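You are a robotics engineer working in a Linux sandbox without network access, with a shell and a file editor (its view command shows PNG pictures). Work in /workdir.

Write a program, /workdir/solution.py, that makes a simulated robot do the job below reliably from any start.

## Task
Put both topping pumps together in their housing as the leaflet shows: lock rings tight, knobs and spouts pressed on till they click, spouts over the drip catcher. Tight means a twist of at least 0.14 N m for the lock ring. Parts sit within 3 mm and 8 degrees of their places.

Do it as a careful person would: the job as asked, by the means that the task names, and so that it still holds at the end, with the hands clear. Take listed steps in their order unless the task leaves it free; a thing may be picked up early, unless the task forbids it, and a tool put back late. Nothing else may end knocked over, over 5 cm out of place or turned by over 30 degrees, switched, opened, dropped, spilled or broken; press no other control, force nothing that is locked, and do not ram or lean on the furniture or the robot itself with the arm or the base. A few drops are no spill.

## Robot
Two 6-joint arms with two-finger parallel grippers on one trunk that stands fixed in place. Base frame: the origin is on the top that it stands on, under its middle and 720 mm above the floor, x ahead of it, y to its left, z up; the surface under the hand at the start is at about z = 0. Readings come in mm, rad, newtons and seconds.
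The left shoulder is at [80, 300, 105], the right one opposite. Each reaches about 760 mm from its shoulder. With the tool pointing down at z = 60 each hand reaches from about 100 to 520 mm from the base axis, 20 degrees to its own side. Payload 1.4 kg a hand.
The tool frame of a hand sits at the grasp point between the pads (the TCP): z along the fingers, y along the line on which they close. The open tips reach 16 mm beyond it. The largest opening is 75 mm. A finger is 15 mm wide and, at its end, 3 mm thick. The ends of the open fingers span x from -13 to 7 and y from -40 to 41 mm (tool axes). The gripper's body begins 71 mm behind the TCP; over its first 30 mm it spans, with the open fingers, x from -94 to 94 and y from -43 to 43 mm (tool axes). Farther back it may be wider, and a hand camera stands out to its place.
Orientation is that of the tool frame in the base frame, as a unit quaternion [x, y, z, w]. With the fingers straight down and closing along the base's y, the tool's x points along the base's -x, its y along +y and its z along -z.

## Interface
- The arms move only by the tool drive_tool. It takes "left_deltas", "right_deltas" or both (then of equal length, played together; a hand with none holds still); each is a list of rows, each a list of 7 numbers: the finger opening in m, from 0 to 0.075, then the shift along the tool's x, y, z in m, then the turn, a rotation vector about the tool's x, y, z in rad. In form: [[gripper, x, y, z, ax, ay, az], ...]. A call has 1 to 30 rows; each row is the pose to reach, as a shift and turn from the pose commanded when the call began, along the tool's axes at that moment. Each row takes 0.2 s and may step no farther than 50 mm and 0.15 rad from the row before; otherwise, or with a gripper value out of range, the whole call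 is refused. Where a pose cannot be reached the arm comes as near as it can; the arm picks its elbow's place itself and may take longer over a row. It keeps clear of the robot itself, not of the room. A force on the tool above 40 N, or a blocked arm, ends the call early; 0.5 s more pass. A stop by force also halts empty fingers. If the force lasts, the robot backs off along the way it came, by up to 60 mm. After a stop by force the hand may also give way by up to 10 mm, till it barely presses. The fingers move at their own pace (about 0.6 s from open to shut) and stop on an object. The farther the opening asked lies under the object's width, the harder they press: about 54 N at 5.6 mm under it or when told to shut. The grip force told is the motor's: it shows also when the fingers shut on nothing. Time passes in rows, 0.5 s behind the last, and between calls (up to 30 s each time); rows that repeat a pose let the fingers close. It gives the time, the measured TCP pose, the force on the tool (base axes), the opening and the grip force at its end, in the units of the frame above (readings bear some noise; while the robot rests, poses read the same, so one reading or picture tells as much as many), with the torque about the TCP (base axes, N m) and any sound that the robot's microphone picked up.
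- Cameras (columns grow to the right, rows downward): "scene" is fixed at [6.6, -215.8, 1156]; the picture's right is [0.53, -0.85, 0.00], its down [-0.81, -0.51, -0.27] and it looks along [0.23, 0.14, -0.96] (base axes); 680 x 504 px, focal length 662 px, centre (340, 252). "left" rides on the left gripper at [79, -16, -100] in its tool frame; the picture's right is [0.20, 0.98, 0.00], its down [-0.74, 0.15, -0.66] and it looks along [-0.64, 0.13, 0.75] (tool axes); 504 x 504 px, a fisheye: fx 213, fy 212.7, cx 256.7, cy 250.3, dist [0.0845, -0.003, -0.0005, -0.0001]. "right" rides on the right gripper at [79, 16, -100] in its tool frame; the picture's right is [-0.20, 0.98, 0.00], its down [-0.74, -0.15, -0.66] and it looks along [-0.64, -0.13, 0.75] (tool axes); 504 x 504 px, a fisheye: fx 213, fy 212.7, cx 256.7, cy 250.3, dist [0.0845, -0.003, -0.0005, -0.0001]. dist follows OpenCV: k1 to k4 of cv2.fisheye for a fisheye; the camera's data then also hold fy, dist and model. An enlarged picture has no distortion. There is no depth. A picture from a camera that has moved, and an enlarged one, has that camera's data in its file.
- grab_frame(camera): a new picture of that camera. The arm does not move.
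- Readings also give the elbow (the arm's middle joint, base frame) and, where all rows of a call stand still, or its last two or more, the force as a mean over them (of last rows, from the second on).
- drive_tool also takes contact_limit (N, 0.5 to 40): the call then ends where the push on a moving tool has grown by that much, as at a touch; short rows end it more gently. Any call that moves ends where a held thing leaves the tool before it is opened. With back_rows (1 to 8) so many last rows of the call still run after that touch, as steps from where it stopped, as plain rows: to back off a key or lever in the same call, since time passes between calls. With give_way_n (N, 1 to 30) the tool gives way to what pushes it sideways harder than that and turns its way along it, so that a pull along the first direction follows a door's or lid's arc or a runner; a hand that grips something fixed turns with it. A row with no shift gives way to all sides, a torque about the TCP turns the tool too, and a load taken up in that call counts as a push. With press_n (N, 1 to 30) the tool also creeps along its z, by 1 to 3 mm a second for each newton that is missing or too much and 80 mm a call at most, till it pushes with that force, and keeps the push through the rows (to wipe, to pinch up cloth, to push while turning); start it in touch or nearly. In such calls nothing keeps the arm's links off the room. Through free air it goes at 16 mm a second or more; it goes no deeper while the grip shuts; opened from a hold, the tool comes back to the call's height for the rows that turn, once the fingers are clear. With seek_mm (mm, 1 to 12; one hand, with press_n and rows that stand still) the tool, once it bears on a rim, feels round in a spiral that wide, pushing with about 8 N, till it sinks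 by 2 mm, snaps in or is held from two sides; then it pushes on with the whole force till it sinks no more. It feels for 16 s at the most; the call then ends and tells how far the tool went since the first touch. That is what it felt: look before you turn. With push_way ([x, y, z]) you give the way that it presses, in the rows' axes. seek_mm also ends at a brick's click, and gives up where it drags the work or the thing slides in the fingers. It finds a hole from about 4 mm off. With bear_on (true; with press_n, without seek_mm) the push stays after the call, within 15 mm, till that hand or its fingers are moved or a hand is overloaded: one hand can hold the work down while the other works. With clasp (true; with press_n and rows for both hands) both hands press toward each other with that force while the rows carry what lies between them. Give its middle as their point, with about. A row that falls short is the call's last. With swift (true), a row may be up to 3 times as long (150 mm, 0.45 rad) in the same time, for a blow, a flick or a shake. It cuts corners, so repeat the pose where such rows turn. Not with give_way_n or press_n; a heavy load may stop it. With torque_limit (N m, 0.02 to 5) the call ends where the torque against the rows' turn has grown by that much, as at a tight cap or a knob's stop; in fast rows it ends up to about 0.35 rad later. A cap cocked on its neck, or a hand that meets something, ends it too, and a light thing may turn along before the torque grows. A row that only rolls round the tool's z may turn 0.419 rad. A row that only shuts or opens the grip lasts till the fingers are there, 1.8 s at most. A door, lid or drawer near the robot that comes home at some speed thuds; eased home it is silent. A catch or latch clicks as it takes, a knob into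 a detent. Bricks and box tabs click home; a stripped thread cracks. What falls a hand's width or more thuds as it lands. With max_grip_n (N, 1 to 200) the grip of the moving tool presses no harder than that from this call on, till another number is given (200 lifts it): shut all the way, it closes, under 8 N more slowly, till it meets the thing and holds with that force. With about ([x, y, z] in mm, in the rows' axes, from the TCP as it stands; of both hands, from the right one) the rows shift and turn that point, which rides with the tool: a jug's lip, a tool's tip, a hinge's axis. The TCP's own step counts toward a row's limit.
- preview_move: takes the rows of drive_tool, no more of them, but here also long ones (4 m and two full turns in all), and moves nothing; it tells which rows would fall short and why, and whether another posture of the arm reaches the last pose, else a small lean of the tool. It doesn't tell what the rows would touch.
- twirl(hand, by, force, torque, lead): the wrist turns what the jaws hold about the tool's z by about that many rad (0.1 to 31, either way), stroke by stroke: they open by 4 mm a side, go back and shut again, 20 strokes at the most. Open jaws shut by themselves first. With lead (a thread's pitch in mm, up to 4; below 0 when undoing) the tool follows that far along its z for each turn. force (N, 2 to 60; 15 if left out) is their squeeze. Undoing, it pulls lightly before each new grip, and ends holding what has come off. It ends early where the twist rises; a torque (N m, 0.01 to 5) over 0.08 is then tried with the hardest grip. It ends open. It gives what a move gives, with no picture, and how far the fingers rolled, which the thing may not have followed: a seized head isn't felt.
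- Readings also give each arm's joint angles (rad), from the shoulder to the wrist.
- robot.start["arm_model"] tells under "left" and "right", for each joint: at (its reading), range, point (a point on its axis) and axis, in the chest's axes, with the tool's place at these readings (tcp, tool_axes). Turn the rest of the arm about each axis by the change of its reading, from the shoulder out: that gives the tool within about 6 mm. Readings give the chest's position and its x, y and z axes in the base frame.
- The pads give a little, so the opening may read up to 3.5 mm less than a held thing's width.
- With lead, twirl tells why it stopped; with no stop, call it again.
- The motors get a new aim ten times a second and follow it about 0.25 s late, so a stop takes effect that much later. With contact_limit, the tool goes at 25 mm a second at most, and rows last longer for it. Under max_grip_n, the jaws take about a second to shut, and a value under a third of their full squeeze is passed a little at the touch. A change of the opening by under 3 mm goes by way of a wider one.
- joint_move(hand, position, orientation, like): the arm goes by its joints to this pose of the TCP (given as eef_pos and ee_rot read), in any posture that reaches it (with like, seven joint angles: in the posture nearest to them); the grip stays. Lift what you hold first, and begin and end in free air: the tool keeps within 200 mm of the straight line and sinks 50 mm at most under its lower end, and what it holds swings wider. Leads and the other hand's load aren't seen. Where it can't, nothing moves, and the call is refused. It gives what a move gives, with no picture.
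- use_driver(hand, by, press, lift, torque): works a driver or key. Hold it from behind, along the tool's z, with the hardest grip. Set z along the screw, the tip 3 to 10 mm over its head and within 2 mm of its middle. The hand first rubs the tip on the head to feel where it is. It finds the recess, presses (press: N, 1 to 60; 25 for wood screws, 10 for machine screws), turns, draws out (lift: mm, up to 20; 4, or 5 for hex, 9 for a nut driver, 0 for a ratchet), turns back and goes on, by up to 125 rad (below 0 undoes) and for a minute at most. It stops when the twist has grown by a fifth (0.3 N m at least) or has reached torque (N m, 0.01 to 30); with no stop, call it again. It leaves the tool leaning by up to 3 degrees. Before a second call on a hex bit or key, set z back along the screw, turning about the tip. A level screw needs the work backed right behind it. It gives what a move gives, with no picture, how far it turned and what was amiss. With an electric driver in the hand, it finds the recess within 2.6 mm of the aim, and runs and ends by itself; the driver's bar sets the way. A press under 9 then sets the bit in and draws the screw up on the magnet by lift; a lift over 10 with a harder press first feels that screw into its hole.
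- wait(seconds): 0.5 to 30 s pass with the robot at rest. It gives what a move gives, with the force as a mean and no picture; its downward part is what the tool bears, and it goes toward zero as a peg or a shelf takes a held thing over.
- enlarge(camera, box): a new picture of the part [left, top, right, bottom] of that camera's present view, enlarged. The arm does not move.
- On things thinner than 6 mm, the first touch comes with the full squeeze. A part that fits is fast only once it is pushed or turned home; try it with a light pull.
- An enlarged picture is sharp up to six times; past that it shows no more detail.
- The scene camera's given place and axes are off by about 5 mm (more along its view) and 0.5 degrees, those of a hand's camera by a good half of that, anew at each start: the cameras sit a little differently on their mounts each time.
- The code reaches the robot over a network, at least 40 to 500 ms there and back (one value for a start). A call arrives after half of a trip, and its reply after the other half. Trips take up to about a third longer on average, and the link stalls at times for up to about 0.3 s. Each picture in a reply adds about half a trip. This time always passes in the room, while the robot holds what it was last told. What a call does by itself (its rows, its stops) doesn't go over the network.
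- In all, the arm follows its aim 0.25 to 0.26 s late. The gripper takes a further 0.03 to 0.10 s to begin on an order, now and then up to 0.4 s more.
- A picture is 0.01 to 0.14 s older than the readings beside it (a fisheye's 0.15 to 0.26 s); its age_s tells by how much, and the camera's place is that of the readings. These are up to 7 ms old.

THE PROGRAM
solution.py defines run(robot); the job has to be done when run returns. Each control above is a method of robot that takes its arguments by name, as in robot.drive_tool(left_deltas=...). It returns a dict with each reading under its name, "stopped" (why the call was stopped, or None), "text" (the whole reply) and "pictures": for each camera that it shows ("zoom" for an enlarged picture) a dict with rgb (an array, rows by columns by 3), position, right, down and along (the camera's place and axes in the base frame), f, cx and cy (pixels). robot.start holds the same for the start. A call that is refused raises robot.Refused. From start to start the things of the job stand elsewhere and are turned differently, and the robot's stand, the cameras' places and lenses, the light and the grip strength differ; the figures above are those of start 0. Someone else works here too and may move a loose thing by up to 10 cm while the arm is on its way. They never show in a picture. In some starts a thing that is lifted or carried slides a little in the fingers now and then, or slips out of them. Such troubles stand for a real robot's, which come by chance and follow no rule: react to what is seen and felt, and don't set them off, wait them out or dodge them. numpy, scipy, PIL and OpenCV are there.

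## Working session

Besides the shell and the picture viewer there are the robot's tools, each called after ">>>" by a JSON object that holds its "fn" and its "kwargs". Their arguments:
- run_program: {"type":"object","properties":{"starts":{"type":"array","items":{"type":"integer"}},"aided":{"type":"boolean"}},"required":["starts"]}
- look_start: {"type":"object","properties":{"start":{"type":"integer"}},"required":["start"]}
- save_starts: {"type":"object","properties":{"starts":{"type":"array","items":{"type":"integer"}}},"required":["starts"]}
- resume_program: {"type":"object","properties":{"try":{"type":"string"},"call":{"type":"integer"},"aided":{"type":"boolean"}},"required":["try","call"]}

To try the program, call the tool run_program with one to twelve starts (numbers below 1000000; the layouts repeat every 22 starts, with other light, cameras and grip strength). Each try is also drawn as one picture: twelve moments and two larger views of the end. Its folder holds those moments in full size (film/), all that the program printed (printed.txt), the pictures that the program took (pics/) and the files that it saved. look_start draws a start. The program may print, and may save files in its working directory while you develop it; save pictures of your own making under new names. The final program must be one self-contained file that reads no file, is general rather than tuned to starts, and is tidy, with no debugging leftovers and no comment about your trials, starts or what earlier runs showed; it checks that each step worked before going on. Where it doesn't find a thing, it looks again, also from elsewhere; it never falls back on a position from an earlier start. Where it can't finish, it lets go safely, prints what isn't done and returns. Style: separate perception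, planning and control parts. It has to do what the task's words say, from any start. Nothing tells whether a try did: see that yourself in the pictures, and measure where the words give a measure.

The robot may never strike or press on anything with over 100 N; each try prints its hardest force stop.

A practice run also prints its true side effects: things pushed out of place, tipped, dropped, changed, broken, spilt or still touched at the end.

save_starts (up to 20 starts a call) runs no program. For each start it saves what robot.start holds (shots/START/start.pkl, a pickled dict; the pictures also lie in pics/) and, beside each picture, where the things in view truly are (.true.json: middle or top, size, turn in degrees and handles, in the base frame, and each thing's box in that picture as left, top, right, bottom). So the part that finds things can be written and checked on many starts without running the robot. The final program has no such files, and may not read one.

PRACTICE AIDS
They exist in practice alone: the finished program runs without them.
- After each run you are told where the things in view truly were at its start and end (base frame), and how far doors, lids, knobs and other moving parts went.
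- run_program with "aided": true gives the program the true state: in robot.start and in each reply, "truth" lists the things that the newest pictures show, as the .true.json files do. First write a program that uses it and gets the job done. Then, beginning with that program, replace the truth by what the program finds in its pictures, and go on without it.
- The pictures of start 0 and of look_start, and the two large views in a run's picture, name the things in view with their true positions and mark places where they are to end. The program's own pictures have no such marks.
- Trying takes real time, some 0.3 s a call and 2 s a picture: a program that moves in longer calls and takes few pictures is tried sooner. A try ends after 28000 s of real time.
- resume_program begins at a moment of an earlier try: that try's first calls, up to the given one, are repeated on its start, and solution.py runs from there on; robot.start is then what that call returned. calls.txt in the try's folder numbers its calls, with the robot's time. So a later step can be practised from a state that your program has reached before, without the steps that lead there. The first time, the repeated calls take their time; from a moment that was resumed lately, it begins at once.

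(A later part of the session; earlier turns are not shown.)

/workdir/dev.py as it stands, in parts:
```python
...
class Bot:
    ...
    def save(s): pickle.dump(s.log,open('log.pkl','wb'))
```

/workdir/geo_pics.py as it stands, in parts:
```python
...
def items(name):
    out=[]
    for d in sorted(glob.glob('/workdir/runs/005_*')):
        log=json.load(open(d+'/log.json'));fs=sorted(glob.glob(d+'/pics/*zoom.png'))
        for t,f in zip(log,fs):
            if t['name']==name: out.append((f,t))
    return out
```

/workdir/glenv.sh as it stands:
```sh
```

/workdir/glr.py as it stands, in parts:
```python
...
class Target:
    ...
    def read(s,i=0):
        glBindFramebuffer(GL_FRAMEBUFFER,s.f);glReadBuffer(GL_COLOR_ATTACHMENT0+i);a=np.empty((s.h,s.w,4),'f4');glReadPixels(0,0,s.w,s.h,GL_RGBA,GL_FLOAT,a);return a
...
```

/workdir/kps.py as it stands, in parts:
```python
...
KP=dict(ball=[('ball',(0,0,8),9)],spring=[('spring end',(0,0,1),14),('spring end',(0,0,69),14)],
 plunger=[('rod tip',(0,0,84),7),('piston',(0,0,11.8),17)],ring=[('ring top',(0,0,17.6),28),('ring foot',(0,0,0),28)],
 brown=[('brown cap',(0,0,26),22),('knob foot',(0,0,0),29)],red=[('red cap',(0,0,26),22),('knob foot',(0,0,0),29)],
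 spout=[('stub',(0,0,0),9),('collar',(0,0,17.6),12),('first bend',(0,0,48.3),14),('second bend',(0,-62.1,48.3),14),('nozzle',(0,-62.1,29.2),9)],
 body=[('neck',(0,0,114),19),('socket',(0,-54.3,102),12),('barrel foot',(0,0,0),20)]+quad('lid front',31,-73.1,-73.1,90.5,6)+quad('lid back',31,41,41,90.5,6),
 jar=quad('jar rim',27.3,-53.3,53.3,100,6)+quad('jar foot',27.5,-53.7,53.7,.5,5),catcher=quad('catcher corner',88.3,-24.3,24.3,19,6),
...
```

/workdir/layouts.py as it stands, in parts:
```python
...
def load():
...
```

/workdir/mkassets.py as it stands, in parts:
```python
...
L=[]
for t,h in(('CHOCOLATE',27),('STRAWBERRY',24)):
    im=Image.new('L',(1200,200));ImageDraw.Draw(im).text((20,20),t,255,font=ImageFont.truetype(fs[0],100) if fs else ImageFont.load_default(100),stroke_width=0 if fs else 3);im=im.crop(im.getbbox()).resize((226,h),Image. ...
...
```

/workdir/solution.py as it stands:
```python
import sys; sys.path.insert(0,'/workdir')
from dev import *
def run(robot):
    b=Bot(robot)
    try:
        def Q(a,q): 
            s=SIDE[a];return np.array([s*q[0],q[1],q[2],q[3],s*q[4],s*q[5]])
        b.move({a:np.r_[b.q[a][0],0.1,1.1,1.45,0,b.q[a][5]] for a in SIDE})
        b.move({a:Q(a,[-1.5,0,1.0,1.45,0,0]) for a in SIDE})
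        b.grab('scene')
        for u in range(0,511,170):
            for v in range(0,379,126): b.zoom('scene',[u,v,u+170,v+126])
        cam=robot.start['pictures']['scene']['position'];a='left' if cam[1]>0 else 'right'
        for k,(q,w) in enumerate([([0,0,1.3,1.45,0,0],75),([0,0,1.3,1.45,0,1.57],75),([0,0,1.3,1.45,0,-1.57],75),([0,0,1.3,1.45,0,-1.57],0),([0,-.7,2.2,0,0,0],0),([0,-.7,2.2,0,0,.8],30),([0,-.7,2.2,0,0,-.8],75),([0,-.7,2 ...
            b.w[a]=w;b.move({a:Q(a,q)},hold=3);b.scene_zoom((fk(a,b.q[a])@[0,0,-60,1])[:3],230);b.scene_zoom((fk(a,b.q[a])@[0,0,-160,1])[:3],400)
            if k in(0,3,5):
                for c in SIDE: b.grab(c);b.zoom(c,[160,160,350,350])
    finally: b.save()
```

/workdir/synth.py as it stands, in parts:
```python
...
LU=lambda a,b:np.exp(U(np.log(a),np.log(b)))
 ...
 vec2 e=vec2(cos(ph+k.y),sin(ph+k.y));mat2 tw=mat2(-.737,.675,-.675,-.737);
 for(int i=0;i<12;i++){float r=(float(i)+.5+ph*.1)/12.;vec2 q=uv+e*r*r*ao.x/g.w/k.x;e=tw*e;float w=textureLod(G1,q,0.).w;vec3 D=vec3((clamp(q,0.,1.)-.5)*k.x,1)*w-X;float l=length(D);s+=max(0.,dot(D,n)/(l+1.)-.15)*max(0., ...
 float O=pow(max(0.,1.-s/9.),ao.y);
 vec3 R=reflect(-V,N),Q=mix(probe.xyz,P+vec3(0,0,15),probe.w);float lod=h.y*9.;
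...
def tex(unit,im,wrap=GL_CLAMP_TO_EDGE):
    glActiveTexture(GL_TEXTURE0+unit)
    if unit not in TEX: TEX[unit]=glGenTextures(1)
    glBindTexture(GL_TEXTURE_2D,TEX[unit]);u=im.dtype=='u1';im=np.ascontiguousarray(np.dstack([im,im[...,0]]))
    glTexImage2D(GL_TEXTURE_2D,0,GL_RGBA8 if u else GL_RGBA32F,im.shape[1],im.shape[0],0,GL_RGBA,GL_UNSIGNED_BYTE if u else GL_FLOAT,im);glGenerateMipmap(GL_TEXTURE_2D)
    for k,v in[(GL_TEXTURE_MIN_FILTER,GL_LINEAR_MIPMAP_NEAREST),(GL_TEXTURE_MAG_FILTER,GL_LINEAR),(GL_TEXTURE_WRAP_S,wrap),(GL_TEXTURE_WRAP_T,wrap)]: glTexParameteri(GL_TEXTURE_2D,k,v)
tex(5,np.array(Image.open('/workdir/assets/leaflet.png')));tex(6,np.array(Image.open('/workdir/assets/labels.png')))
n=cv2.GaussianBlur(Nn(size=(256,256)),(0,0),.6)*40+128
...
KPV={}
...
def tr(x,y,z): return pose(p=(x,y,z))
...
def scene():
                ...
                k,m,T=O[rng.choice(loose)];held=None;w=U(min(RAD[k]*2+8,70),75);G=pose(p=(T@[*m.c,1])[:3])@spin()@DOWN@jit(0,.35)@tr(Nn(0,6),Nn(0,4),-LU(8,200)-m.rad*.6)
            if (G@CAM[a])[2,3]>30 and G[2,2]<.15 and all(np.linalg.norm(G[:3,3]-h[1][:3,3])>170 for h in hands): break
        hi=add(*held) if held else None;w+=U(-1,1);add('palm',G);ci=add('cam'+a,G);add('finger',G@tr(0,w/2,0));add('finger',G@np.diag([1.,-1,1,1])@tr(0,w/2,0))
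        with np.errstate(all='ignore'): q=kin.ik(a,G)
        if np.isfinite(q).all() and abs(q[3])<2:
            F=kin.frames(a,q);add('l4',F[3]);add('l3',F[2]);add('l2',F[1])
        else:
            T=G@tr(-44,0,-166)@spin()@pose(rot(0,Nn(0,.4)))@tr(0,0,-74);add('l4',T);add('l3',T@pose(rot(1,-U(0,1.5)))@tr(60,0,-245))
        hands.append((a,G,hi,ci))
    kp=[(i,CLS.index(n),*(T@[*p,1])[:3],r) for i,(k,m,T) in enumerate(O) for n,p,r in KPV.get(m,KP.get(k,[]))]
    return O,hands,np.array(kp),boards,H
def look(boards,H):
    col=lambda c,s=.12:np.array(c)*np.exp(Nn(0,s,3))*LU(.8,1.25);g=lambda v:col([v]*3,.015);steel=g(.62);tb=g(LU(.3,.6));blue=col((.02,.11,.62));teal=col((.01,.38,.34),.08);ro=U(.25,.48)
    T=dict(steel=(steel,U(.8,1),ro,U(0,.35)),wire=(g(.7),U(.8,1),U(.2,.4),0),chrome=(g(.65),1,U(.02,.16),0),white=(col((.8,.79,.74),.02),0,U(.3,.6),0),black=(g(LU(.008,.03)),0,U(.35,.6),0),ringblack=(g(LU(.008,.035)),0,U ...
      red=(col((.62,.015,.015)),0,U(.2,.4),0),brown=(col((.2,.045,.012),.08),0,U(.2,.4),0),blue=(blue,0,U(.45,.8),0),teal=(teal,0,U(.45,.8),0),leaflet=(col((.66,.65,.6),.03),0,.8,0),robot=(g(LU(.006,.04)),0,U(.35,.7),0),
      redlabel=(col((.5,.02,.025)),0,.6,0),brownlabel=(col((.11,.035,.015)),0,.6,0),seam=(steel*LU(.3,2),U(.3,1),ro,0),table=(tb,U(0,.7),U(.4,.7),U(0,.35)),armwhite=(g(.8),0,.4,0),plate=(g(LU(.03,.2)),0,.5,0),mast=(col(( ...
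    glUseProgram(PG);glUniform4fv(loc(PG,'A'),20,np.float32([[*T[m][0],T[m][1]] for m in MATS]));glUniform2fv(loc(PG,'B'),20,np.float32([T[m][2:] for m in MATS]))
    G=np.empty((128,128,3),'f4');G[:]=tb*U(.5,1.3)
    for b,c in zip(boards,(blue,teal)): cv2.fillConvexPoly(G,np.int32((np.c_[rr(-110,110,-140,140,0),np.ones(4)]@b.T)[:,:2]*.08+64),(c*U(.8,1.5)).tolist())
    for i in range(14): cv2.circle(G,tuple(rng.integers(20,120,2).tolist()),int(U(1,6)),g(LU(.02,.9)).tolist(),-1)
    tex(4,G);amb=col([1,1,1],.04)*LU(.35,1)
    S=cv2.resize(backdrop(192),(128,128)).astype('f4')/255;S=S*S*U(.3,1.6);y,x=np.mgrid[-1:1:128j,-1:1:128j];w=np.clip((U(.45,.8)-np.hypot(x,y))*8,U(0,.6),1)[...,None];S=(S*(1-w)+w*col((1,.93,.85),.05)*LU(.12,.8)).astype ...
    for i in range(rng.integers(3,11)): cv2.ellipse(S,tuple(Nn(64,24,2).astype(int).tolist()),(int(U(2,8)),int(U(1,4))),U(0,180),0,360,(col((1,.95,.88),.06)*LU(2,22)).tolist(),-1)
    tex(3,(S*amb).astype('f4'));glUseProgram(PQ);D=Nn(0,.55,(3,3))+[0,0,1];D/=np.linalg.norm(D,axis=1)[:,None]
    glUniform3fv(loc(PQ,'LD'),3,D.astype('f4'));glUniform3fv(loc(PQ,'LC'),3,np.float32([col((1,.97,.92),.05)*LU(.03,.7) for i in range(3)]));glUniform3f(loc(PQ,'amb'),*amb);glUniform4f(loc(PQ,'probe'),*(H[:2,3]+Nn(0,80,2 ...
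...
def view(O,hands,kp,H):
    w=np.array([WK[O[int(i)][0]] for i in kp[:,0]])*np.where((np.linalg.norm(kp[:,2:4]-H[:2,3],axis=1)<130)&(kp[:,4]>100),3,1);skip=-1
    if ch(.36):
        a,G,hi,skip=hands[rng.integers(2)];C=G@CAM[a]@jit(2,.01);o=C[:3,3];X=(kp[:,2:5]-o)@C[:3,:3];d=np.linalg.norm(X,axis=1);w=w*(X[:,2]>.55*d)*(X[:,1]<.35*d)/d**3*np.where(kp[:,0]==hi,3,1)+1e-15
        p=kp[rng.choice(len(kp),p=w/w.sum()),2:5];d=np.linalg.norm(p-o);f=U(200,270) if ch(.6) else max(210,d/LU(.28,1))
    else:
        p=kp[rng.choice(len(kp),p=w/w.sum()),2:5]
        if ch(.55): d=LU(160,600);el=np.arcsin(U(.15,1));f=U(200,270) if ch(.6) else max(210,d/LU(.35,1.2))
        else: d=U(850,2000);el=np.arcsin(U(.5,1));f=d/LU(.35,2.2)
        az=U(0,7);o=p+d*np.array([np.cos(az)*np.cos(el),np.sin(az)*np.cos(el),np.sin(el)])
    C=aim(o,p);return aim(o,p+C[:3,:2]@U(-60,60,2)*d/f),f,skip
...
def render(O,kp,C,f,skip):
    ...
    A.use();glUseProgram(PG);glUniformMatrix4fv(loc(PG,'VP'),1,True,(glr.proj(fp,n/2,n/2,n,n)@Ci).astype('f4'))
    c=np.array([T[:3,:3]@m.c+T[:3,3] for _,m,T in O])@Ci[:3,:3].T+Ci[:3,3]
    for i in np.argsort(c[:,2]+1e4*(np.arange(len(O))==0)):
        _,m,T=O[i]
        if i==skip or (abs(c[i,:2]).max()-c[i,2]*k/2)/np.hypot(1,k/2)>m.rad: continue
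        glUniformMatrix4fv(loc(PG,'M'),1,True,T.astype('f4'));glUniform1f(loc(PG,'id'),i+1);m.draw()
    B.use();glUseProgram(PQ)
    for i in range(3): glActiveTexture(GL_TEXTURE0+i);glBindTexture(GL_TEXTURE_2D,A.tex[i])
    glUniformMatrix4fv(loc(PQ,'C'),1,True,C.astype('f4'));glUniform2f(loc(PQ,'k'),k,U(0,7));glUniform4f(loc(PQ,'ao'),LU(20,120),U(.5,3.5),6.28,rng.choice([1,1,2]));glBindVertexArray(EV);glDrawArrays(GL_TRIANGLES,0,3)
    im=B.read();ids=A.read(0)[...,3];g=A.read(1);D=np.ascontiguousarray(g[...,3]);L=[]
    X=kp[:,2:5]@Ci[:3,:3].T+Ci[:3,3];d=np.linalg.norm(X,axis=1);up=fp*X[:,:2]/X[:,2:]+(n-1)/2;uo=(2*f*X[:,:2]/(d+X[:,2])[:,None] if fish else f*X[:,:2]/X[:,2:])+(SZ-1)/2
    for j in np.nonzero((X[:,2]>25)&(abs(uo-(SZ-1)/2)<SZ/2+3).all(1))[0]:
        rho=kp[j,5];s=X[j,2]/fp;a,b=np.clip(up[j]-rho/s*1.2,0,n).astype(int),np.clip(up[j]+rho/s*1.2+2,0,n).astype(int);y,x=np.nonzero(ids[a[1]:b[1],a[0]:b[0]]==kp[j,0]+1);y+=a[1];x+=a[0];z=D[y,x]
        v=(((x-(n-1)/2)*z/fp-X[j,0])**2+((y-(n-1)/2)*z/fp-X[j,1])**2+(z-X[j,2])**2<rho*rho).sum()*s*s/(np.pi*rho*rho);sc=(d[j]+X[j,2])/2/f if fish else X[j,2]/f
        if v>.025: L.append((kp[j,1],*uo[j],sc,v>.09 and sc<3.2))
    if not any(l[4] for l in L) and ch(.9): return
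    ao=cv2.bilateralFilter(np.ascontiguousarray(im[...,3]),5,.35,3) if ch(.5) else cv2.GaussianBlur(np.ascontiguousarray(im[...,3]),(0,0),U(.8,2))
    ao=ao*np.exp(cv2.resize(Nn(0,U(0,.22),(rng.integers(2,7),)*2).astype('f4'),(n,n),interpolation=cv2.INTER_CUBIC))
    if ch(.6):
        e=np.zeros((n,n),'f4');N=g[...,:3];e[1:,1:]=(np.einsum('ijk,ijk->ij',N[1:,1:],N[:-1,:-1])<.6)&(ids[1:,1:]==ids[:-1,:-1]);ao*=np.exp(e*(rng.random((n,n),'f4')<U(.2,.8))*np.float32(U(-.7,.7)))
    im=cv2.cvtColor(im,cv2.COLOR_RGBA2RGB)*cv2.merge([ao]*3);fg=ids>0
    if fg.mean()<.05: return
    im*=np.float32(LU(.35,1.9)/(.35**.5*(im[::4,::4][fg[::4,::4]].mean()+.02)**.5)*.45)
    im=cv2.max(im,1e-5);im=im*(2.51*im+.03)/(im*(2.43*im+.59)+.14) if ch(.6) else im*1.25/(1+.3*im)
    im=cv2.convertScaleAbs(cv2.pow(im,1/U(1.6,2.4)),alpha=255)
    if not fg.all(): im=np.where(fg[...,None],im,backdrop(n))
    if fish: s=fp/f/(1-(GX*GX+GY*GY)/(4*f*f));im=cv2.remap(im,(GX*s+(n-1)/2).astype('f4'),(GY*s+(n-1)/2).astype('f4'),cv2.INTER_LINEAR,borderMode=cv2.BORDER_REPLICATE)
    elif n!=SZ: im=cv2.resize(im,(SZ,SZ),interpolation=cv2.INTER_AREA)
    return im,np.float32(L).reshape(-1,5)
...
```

View /tmp/m.png

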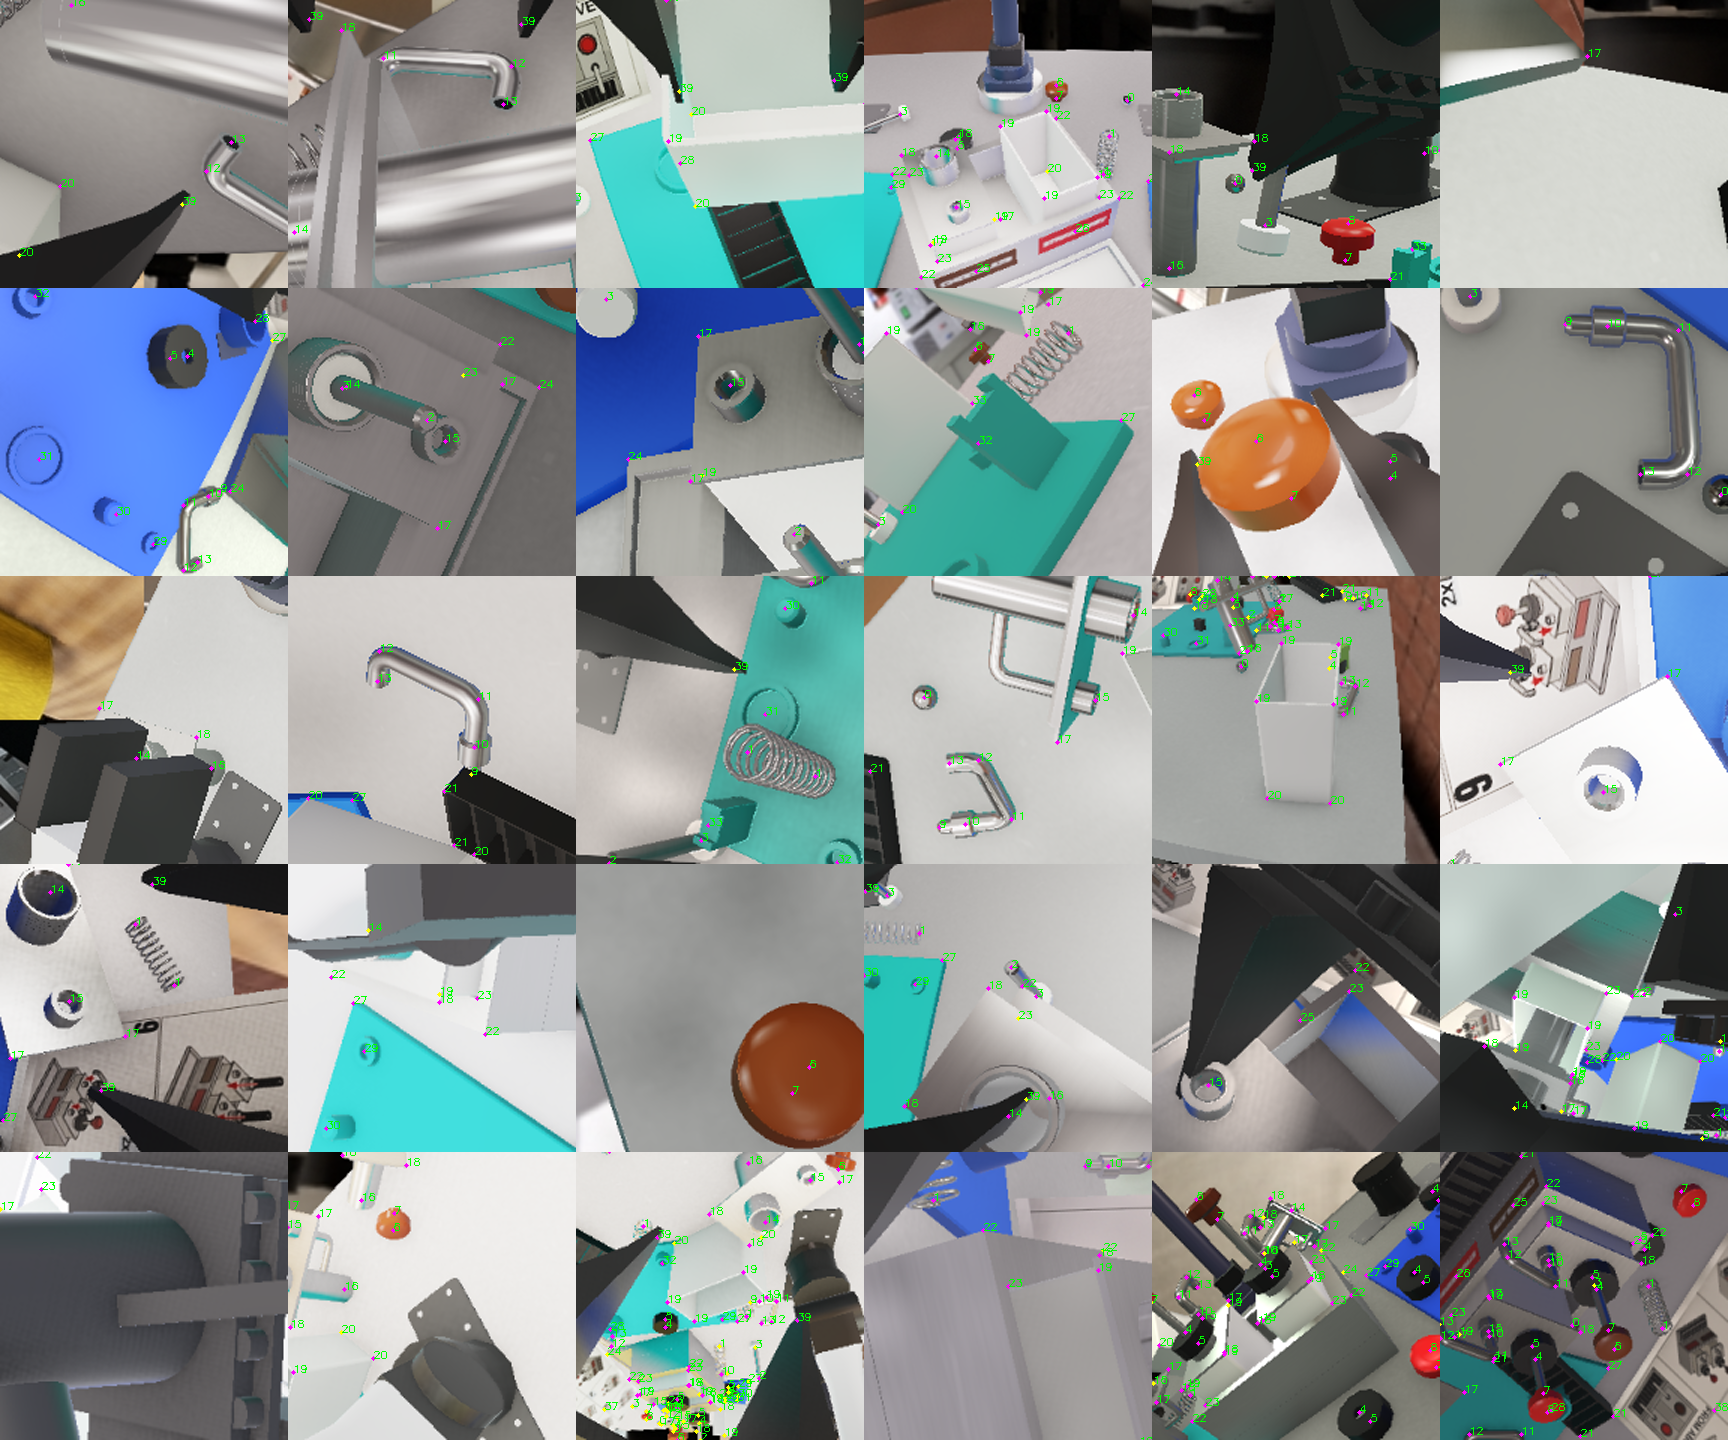

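```bash
cd /workdir && python3 - <<'E'
s=open('synth.py').read()
s=s.replace("float O=pow(max(0.,1.-s/9.),ao.y);","float O=exp(-s*ao.y);").replace("LU(20,120),U(.5,3.5),6.28","LU(18,110),U(.25,1.1),6.28").replace("-.15)*max(0.,1.-l/(1.8*ao.x))","-.08)*max(0.,1.-l/(2.*ao.x))")
s=s.replace("1/U(1.6,2.4)","1/U(1.25,2.1)").replace("LU(.35,1.9)/(.35**.5*(im[::4,::4][fg[::4,::4]].mean()+.02)**.5)*.45","LU(.45,1.7)/(.35**.35*(im[::4,::4][fg[::4,::4]].mean()+.03)**.65)*.34")
s=s.replace("tex(4,G);","tex(4,G*np.float32(U(.55,1.3)));").replace("tb=g(LU(.3,.6))","tb=g(LU(.25,.55))")
s=s.replace("        hands.append((a,G,hi,ci))\n","""        hands.append((a,G,hi,ci));P=np.array([[0,w/2,5,1],[0,-w/2,5,1],[-40,30,-40,1],[-40,-30,-40,1],[79,0,-100,1],[40,0,-50,1],[-44,0,-90,1]])@G.T
        for i in loose:
            k,m,T=O[i];V=m.tri[:,0]@T[:3,:3].T+T[:3,3]
            if ((P[:,:3]>V.min(0))&(P[:,:3]<V.max(0))).all(1).any(): O[i]=(k,m,tr(0,0,-3000)@T)
""")
s=s.replace("for n,p,r in KPV.get(m,KP.get(k,[]))]","if T[2,3]>-500 for n,p,r in KPV.get(m,KP.get(k,[]))]")
s=s.replace("d/LU(.28,1)","d/LU(.33,1)").replace("d/LU(.35,1.2)","d/LU(.4,1.2)").replace("d/LU(.35,2.2)","d/LU(.4,2.2)").replace("if v>.025: L","if v>.025 and sc<5: L").replace("sc<3.2","sc<2.8")
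open('synth.py','w').write(s)
from PIL import Image,ImageDraw,ImageFont
import numpy as np
L=[]
for t,h in(('CHOCOLATE',25),('STRAWBERRY',23)):
    im=Image.new('L',(1200,200));ImageDraw.Draw(im).text((20,20),t,255,font=ImageFont.load_default(100),stroke_width=2);im=im.crop(im.getbbox()).resize((222,h),Image.LANCZOS);b=Image.new('L',(256,92));b.paste(im,(17,46-h//2));L.append(np.array(b))
Image.fromarray(np.hstack(L)).convert('RGB').save('assets/labels.png')
E
sed -i 's/c=mix(c,vec3(.8),texture(lab,\(.*\)).r);}/c=mix(c,vec3(.7),pow(texture(lab,\1).r,2.));}/' synth.py
. ./glenv.sh; rm /tmp/m.png; LP_NUM_THREADS=0 OPENBLAS_NUM_THREADS=1 python3 synth.py 2 30 2>&1 | tail
```

```text
0.023615002632141113
```

View /tmp/m.png

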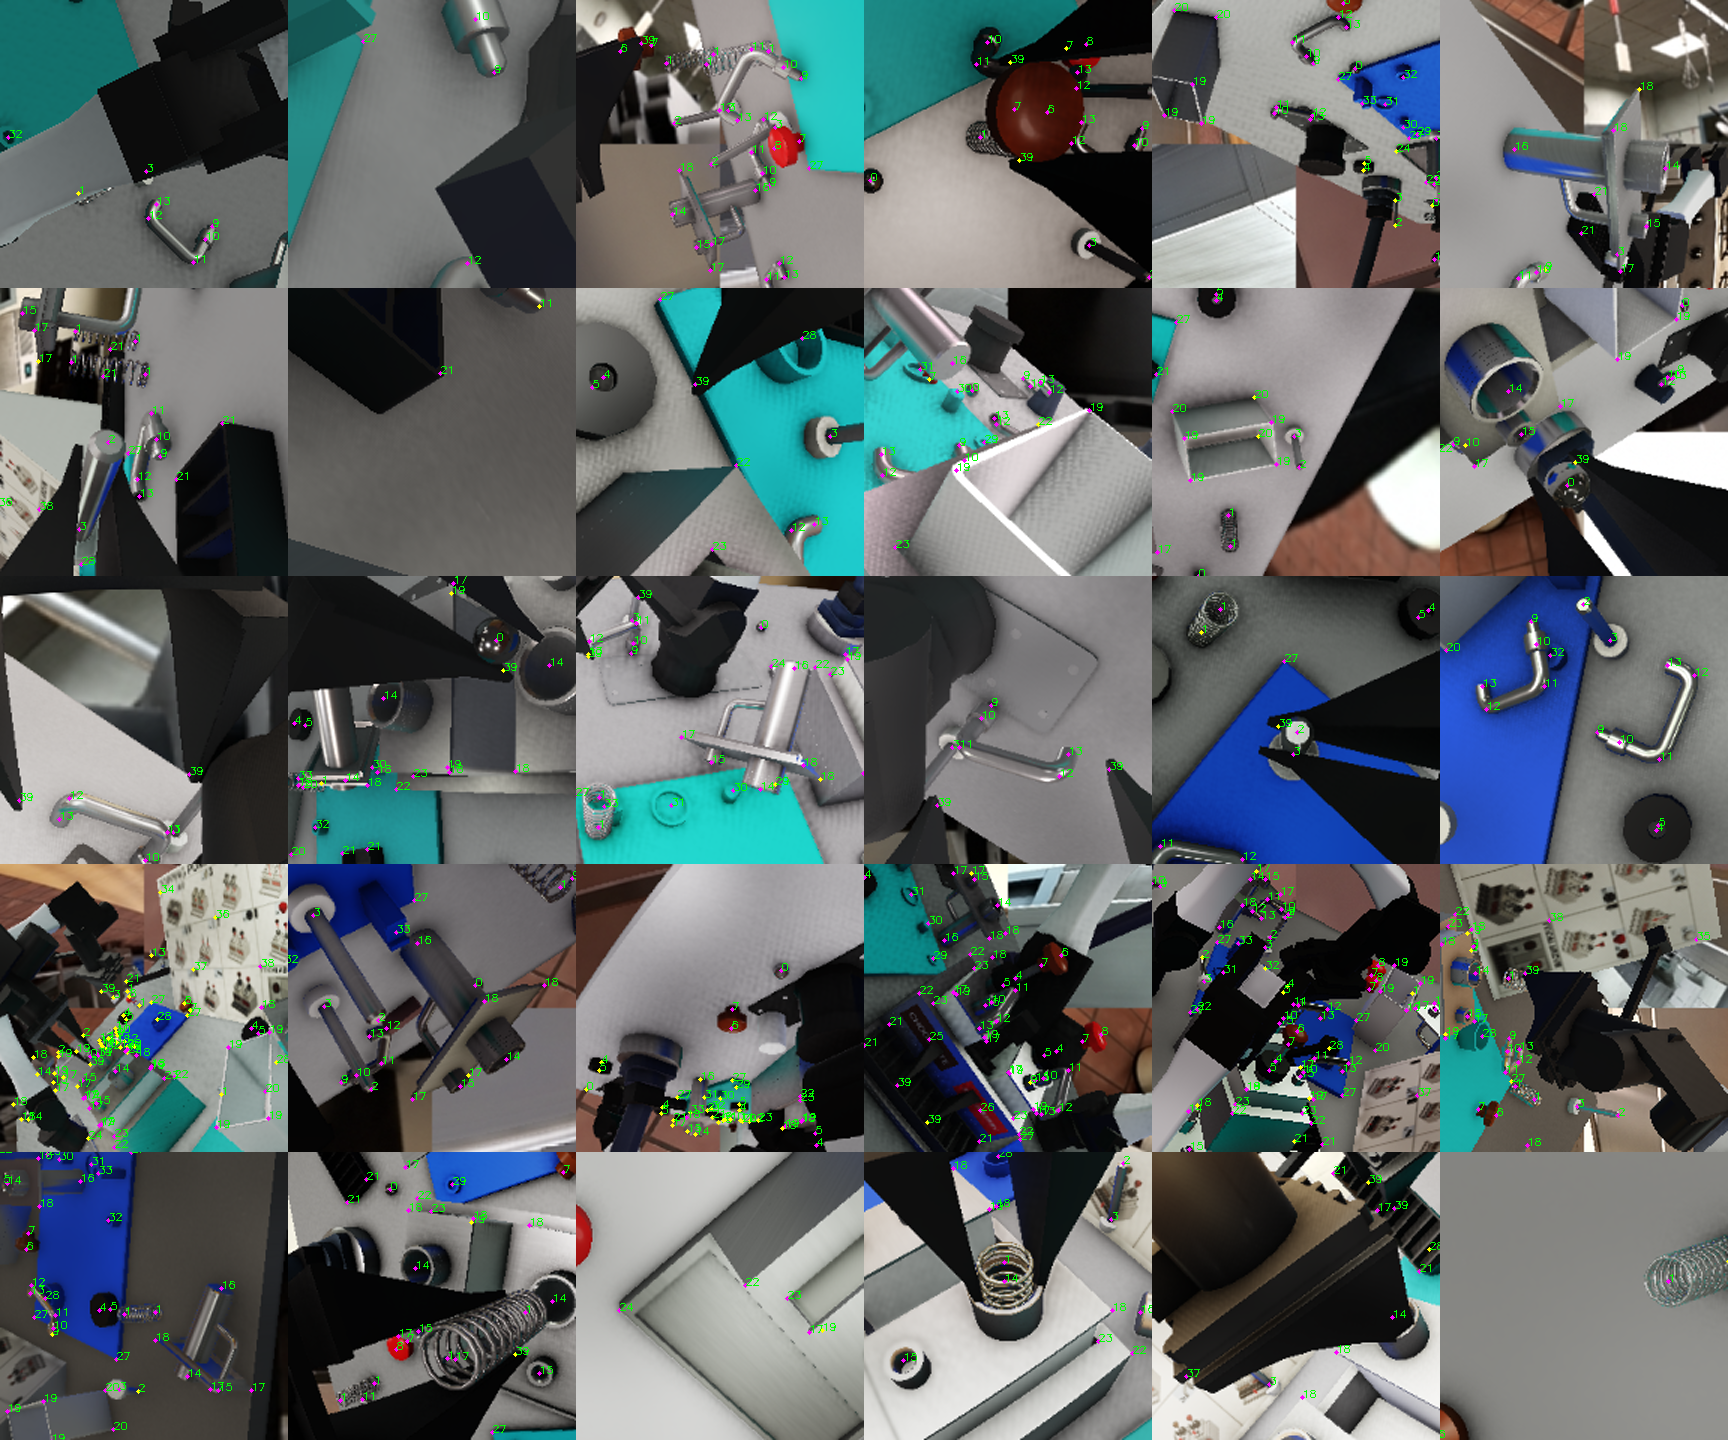

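```bash
kill -- -$(cat /tmp/bash_jobs.1000/65004cd5af2b/pid); cd /workdir; cat > bg.py <<'E'
import subprocess,sys,os
os.environ.update(OPENBLAS_NUM_THREADS='1',LP_NUM_THREADS='0')
print(subprocess.Popen(['bash','-c',sys.argv[2]],stdout=open(sys.argv[1],'w'),stderr=subprocess.STDOUT,stdin=subprocess.DEVNULL,start_new_session=True,preexec_fn=lambda:os.nice(15)).pid)
E
. ./glenv.sh; python3 bg.py data/log11 'python3 synth.py 11 70000'; sleep 60; cat data/log11; export OPENBLAS_NUM_THREADS=1; timeout 200 python3 -m cProfile -s tottime train.py /tmp/w.npy 60 0.01 1 | head -36
```

```text
2475
0 23.553964138031006
1 45.9464271068573
6s it 44 heat 8.201 err 1.783 scale 0.430 gn 35.6 w 64
12s it 90 heat 7.320 err 1.888 scale 0.431 gn 70.0 w 64
18s it 127 heat 6.637 err 1.905 scale 0.416 gn 94.5 w 65
25s it 160 heat 6.334 err 1.854 scale 0.399 gn 105.9 w 65
31s it 194 heat 6.015 err 1.824 scale 0.387 gn 118.8 w 65
37s it 220 heat 5.822 err 1.769 scale 0.357 gn 117.4 w 65
43s it 249 heat 5.735 err 1.754 scale 0.382 gn 116.4 w 65
50s it 273 heat 5.452 err 1.720 scale 0.330 gn 114.5 w 65
56s it 297 heat 5.455 err 1.713 scale 0.326 gn 115.0 w 65
         2670771 function calls (2668196 primitive calls) in 60.357 seconds

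   Ordered by: internal time

   ncalls  tottime  percall  cumtime  percall filename:lineno(function)
    43626   21.943    0.001   22.062    0.001 nn.py:11(conv3)
    22474   15.563    0.001   15.631    0.001 nn.py:17(wgrad3)
    33050    5.944    0.000   32.773    0.001 nn.py:55(back)
    33050    3.732    0.000   16.501    0.000 nn.py:48(conv)
     7512    1.863    0.000    1.930    0.000 train.py:32(ns)
     2644    1.589    0.001    1.589    0.001 {max}
     1322    1.080    0.001   53.149    0.040 nn.py:85(step)
     2644    0.926    0.000    0.926    0.000 {imdecode}
        1    0.753    0.753   60.403   60.403 train.py:1(<module>)
     3976    0.738    0.000    0.738    0.000 {GaussianBlur}
    10576    0.691    0.000    0.821    0.000 nn.py:24(s2d)
     9254    0.453    0.000    0.564    0.000 nn.py:28(d2s)
   100472    0.368    0.000    0.787    0.000 nn.py:7(new)
   103119    0.359    0.000    0.359    0.000 {built-in method numpy.empty}
    21152    0.331    0.000    0.331    0.000 {built-in method numpy.ascontiguousarray}
    88574    0.269    0.000    0.269    0.000 nn.py:9(border)
     2644    0.265    0.000    3.061    0.001 train.py:19(aug)
    33050    0.253    0.000    0.534    0.000 _shape_base_impl.py:1211(tile)
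   395409    0.225    0.000    0.225    0.000 {method 'reshape' of 'numpy.ndarray' objects}
    40982    0.186    0.000    0.186    0.000 nn.py:34(acc)
    13220    0.175    0.000    0.243    0.000 nn.py:70(back)
     2644    0.167    0.000    0.167    0.000 {method 'at' of 'numpy.ufunc' objects}
```

```bash
cd /workdir; python3 bg.py train1.log 'python3 train.py w1.npy 1500 0.012 1 /tmp/w.npy'; python3 - <<'E'
import pickle,json
s=pickle.load(open('shots/0/start.pkl','rb'))
for k,v in s.items():
    if k not in('pictures','text'): print(k,repr(v)[:900])
L=pickle.load(open('runs/006_start0/log.pkl','rb'))
for e in L[1:6]: print(e['kind'],{k:(v if k in('text','stopped') else type(v).__name__) for k,v in e['r'].items()})
print([e for e in L if e['r'].get('truth')][2]['r']['truth'][:3])
E
cat runs/006_start0/solution.py; head -20 runs/006_start0/calls.txt | cut -c1-200
```

```text
2499
stopped None
time_s 0.0
left_eef_pos [397.7, 296.1, 126.4]
left_ee_rot [0.001, 1.0, -0.002, 0.002]
left_ft_force [-0.1, -0.5, -0.1]
left_ft_torque [0.0, -0.02, 0.0]
left_width 75.1
left_grasp_force 0.1
left_joint angles [0.009, 0.428, 0.0, 1.297, 1.414, 1.567, 0.007]
left_elbow [188.5, 297.5, 346.4]
right_eef_pos [399.0, -297.6, 125.9]
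right_ee_rot [0.001, 1.0, 0.001, -0.011]
right_ft_force [-0.4, -0.4, 0.0]
right_ft_torque [-0.04, 0.03, 0.01]
right_width 74.9
right_grasp_force 0.1
right_joint angles [0.005, 0.461, 0.0, 1.257, 1.449, 1.569, 0.007]
right_elbow [197.7, -297.8, 340.1]
chest position [0.2, -0.0, 105.1]
chest axes [[1.0, 0.0, 0.0], [0.0, 1.0, 0.0], [0.0, 0.0, 1.0]]
arm_model {'left': {'at': [0.00925, 0.42813, 0.0, 1.29678, 1.41337, 1.56731, 0.00681], 'range': [[-2.58309, 3.01942], [-1.53589, 2.05949], [0.0, 0.0], [0.03491, 3.05433], [-1.53589, 1.53589], [0.03491, 3.10669], [-2.05949, 2.05949]], 'point': [[60.0, 300.0, -40.9], [80.0, 299.8, 0.0], [80.0, 299.8, 0.0], [189.6, 298.8, 240.2], [440.9, 296.5, 261.8], [480.7, 296.1, 188.0], [441.3, 296.4, 152.5]], 'axis': [[0.0, 0.0, -1.0], [0.0092, 1.0, 0.0], [0.0, 0.0, 0.0], [0.0092, 1.0, 0.0], [0.0092, 1.0, 0.0], [1.0, -0.0092, 0.0032], [-0.0032, 0.0035, 1.0]], 'slides': [False, False, False, False, False, False, False], 'tcp': [397.7, 296.0, 21.4], 'tool_axes': [[-1.0, 0.0024, -0.0032], [0.0024, 1.0, -0.0035], [0.0032, -0.0035, -1.0]]}, 'right': {'at': [0.00559, 0.46094, 0.0, 1.25629, 1.44793, 1.5694, 0.00663], 'range': [[-2.58309, 3.01942], [-1.53589, 2.05949], [0.0, 0.0], [0.03491, 3.05433], [-1.53589, 1.53589
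move {'stopped': None, 'text': "time_s: 1.7\nleft_eef_pos: [387.6, 295.3, 277.6]\nleft_ee_rot: [0.004, 0.97, -0.002, 0.242]\nleft_ft_force: [-0.9, 0.8, -1.3]\nleft_ft_torque: [-0.02, -0.04, -0.05]\nleft_width: 75.1\nleft_grasp_force: 0.2\nleft_joint angles: [0.014, 0.096, 0.0, 1.115, 1.442, 1.573, 0.007]\nleft_elbow: [106.0, 298.2, 369.3]\nright_eef_pos: [389.3, -299.2, 277.7]\nright_ee_rot: [0.002, 0.97, 0.003, 0.244]\nright_ft_force: [2.0, 0.3, 2.3]\nright_ft_torque: [-0.01, 0.02, -0.06]\nright_width: 74.9\nright_grasp_force: 0.0\nright_joint angles: [0.0, 0.101, 0.0, 1.11, 1.44, 1.567, 0.005]\nright_elbow: [108.4, -297.7, 369.2]\nleft joints allow a turn about the tool's z of: [2.094, -2.094]\nright joints allow a turn about the tool's z of: [2.094, -2.094]\nchest position: [0.2, -0.0, 105.1]\nchest axes: [[1.0, 0.0, 0.0], [0.0, 1.0, 0.0], [0.0, 0.0, 1.0]]", 'time_s': 'float', 'left_eef_pos': 'list', 'left_ee_rot': 'list', 'left_ft_force': 'list', 'left_ft_torque': 'list', 'left_width': 'float', 'left_grasp_force': 'float', 'left_joint angles': 'list', 'left_elbow': 'list', 'right_eef_pos': 'list', 'right_ee_rot': 'list', 'right_ft_force': 'list', 'right_ft_torque': 'list', 'right_width': 'float', 'right_grasp_force': 'float', 'right_joint angles': 'list', 'right_elbow': 'list', "left joints allow a turn about the tool's z of": 'list', "right joints allow a turn about the tool's z of": 'list', 'chest position': 'list', 'chest axes': 'list', 'truth': 'list', 'pictures': 'dict'}
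move {'stopped': None, 'text': "time_s: 3.0\nleft_eef_pos: [362.5, 299.1, 281.6]\nleft_ee_rot: [0.002, 0.969, 0.0, 0.245]\nleft_ft_force: [2.0, -0.5, 2.6]\nleft_ft_torque: [0.0, 0.01, -0.01]\nleft_width: 75.1\nleft_grasp_force: 0.1\nleft_joint angles: [0.002, 0.002, 0.0, 1.199, 1.447, 1.571, 0.0]\nleft_elbow: [78.8, 300.2, 370.7]\nright_eef_pos: [362.2, -299.7, 280.4]\nright_ee_rot: [-0.001, 0.969, 0.0, 0.246]\nright_ft_force: [1.0, -1.1, 1.6]\nright_ft_torque: [0.04, 0.02, 0.01]\nright_width: 74.9\nright_grasp_force: 0.1\nright_joint angles: [0.002, -0.003, 0.0, 1.21, 1.438, 1.571, 0.0]\nright_elbow: [79.2, -298.8, 368.9]\nleft joints allow a turn about the tool's z of: [2.094, -2.094]\nright joints allow a turn about the tool's z of: [2.094, -2.094]\nchest position: [0.2, -0.0, 105.1]\nchest axes: [[1.0, 0.0, 0.0], [0.0, 1.0, 0.0], [0.0, 0.0, 1.0]]", 'time_s': 'float', 'left_eef_pos': 'list', 'left_ee_rot': 'list', 'left_ft_force': 'list', 'left_ft_torque': 'list', 'left_width': 'float', 'left_grasp_force': 'float', 'left_joint angles': 'list', 'left_elbow': 'list', 'right_eef_pos': 'list', 'right_ee_rot': 'list', 'right_ft_force': 'list', 'right_ft_torque': 'list', 'right_width': 'float', 'right_grasp_force': 'float', 'right_joint angles': 'list', 'right_elbow': 'list', "left joints allow a turn about the tool's z of": 'list', "right joints allow a turn about the tool's z of": 'list', 'chest position': 'list', 'chest axes': 'list', 'truth': 'list', 'pictures': 'dict'}
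anchor {'stopped': None, 'text': 'time_s: 4.1\nleft_eef_pos: [362.0, 300.3, 280.3]\nleft_ee_rot: [0.002, 0.97, 0.0, 0.243]\nleft_ft_force: [0.0, -0.2, 0.1]\nleft_ft_torque: [0.05, 0.03, 0.02]\nleft_width: 75.1\nleft_grasp_force: 0.0\nleft_joint angles: [0.0, 0.002, 0.0, 1.203, 1.447, 1.571, -0.003]\nleft_elbow: [78.8, 300.2, 370.7]\nright_eef_pos: [362.4, -300.6, 280.5]\nright_ee_rot: [0.001, 0.969, 0.0, 0.246]\nright_ft_force: [0.0, 1.0, 0.0]\nright_ft_torque: [0.06, -0.03, -0.01]\nright_width: 74.9\nright_grasp_force: 0.1\nright_joint angles: [-0.002, -0.003, 0.0, 1.208, 1.44, 1.569, 0.0]\nright_elbow: [79.2, -298.8, 368.9]\nchest position: [0.2, -0.0, 105.1]\nchest axes: [[1.0, 0.0, 0.0], [0.0, 1.0, 0.0], [0.0, 0.0, 1.0]]', 'time_s': 'float', 'left_eef_pos': 'list', 'left_ee_rot': 'list', 'left_ft_force': 'list', 'left_ft_torque': 'list', 'left_width': 'float', 'left_grasp_force': 'float', 'left_joint angles': 'list', 'left_elbow': 'list', 'right_eef_pos': 'list', 'right_ee_rot': 'list', 'right_ft_force': 'list', 'right_ft_torque': 'list', 'right_width': 'float', 'right_grasp_force': 'float', 'right_joint angles': 'list', 'right_elbow': 'list', 'chest position': 'list', 'chest axes': 'list', 'truth': 'list', 'pictures': 'dict'}
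anchor {'stopped': None, 'text': 'time_s: 5.2\nleft_eef_pos: [362.0, 300.3, 280.3]\nleft_ee_rot: [0.002, 0.97, 0.0, 0.243]\nleft_ft_force: [0.1, -0.3, 0.4]\nleft_ft_torque: [-0.02, -0.01, 0.02]\nleft_width: 75.1\nleft_grasp_force: 0.1\nleft_joint angles: [0.0, 0.002, 0.0, 1.203, 1.447, 1.571, -0.003]\nleft_elbow: [78.8, 300.2, 370.7]\nright_eef_pos: [361.2, -300.0, 281.4]\nright_ee_rot: [0.0, 0.97, 0.001, 0.244]\nright_ft_force: [-1.4, -0.5, -1.8]\nright_ft_torque: [0.03, 0.0, 0.01]\nright_width: 74.9\nright_grasp_force: 0.0\nright_joint angles: [-0.002, 0.0, 0.0, 1.199, 1.45, 1.569, 0.0]\nright_elbow: [79.2, -301.7, 368.3]\nchest position: [0.2, -0.0, 105.1]\nchest axes: [[1.0, 0.0, 0.0], [0.0, 1.0, 0.0], [0.0, 0.0, 1.0]]', 'time_s': 'float', 'left_eef_pos': 'list', 'left_ee_rot': 'list', 'left_ft_force': 'list', 'left_ft_torque': 'list', 'left_width': 'float', 'left_grasp_force': 'float', 'left_joint angles': 'list', 'left_elbow': 'list', 'right_eef_pos': 'list', 'right_ee_rot': 'list', 'right_ft_force': 'list', 'right_ft_torque': 'list', 'right_width': 'float', 'right_grasp_force': 'float', 'right_joint angles': 'list', 'right_elbow': 'list', 'chest position': 'list', 'chest axes': 'list', 'truth': 'list', 'pictures': 'dict'}
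move {'stopped': None, 'text': "time_s: 6.4\nleft_eef_pos: [361.0, 300.1, 278.4]\nleft_ee_rot: [0.003, 0.972, -0.001, 0.235]\nleft_ft_force: [2.2, -0.2, 2.4]\nleft_ft_torque: [0.0, 0.03, -0.02]\nleft_width: 75.1\nleft_grasp_force: 0.1\nleft_joint angles: [-0.002, 0.01, 0.0, 1.196, 1.461, 1.567, -0.005]\nleft_elbow: [82.6, 299.7, 368.6]\nright_eef_pos: [360.5, -299.0, 278.7]\nright_ee_rot: [-0.001, 0.972, -0.001, 0.237]\nright_ft_force: [1.8, -0.8, 2.7]\nright_ft_torque: [0.04, 0.02, 0.04]\nright_width: 74.9\nright_grasp_force: 0.0\nright_joint angles: [0.003, 0.003, 0.0, 1.204, 1.454, 1.573, 0.002]\nright_elbow: [79.3, -301.5, 369.2]\nleft joints allow a turn about the tool's z of: [2.094, -2.094]\nright joints allow a turn about the tool's z of: [2.094, -2.094]\nchest position: [0.2, -0.0, 105.1]\nchest axes: [[1.0, 0.0, 0.0], [0.0, 1.0, 0.0], [0.0, 0.0, 1.0]]", 'time_s': 'float', 'left_eef_pos': 'list', 'left_ee_rot': 'list', 'left_ft_force': 'list', 'left_ft_torque': 'list', 'left_width': 'float', 'left_grasp_force': 'float', 'left_joint angles': 'list', 'left_elbow': 'list', 'right_eef_pos': 'list', 'right_ee_rot': 'list', 'right_ft_force': 'list', 'right_ft_torque': 'list', 'right_width': 'float', 'right_grasp_force': 'float', 'right_joint angles': 'list', 'right_elbow': 'list', "left joints allow a turn about the tool's z of": 'list', "right joints allow a turn about the tool's z of": 'list', 'chest position': 'list', 'chest axes': 'list', 'truth': 'list', 'pictures': 'dict'}
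[{'name': 'pump housing', 'centre': [303.0, -25.0, 41.0], 'size': [200.0, 198.0, 82.0], 'yaw': -90.0, 'tilt': 0, 'foot_top_z': [0.0, 82.0]}, {'name': 'drip catcher', 'centre': [252.0, -493.0, 10.0], 'size': [180.0, 52.0, 19.0], 'yaw': 175.0, 'tilt': 0, 'foot_top_z': [0.0, 19.0]}, {'name': 'pump jar', 'centre': [433.0, 378.0, 55.0], 'size': [58.0, 110.0, 100.0], 'yaw': -41.0, 'tilt': 5, 'foot_top_z': [0.0, 110.0]}]
import sys; sys.path.insert(0,'/workdir')
from dev import *
def run(robot):
    b=Bot(robot);rng=np.random.default_rng(1)
    try:
        def Q(a,q): 
            s=SIDE[a];return np.array([s*q[0],q[1],q[2],q[3],s*q[4],s*q[5]])
        b.move({a:np.r_[b.q[a][0],0.1,1.1,1.45,0,b.q[a][5]] for a in SIDE})
        b.move({a:Q(a,[0,0,1.2,1.45,0,0]) for a in SIDE})
        for a in SIDE: b.anchor(a,Q(a,[0,0,1.2,1.45,0,0]))
        # hysteresis
        for d in [1]*8+[-1]*12+[1]*6:
            b.move({a:b.q[a]+d*0.006 for a in SIDE})
        r=robot.wait(seconds=3);b.rec('wait',r)
        for k in range(14):
            g={}
            for a in SIDE:
                while True:
                    q=Q(a,[rng.uniform(-.7,.8),rng.uniform(-.5,.6),rng.uniform(.7,1.9),rng.uniform(.7,1.48),rng.uniform(-.5,.5),rng.uniform(-1.6,1.6)])
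                    T=fk(a,q);p=T[:3,3];c=(T@[79,0,-100,1])
                    if 200<p[2]<330 and c[2]>200 and 150<p[0]<430 and -SIDE[a]*p[1]>110 and T[2,2]<-.7:break
                g[a]=q
            if k==6: b.w={'left':0.,'right':0.}
            if k==10: b.w={'left':40.,'right':40.}
            b.move(g)
            for a in SIDE:
                b.grab(a);b.zoom(a,[110,30,394,260]);b.scene_zoom((fk(a,g[a])@[-10,0,-60,1])[:3],260)
            b.grab('scene')
    finally: b.save()
1 1.7 s drive_tool
2 3.0 s drive_tool
3 4.1 s joint_move
4 5.2 s joint_move
5 6.4 s drive_tool
6 7.5 s drive_tool
7 8.7 s drive_tool
8 9.8 s drive_tool
9 10.9 s drive_tool
10 12.0 s drive_tool
11 13.1 s drive_tool
12 14.5 s drive_tool
13 15.8 s drive_tool
14 17.0 s drive_tool
15 18.1 s drive_tool
16 19.3 s drive_tool
17 20.4 s drive_tool
18 21.8 s drive_tool
19 23.1 s drive_tool
20 24.2 s drive_tool
```

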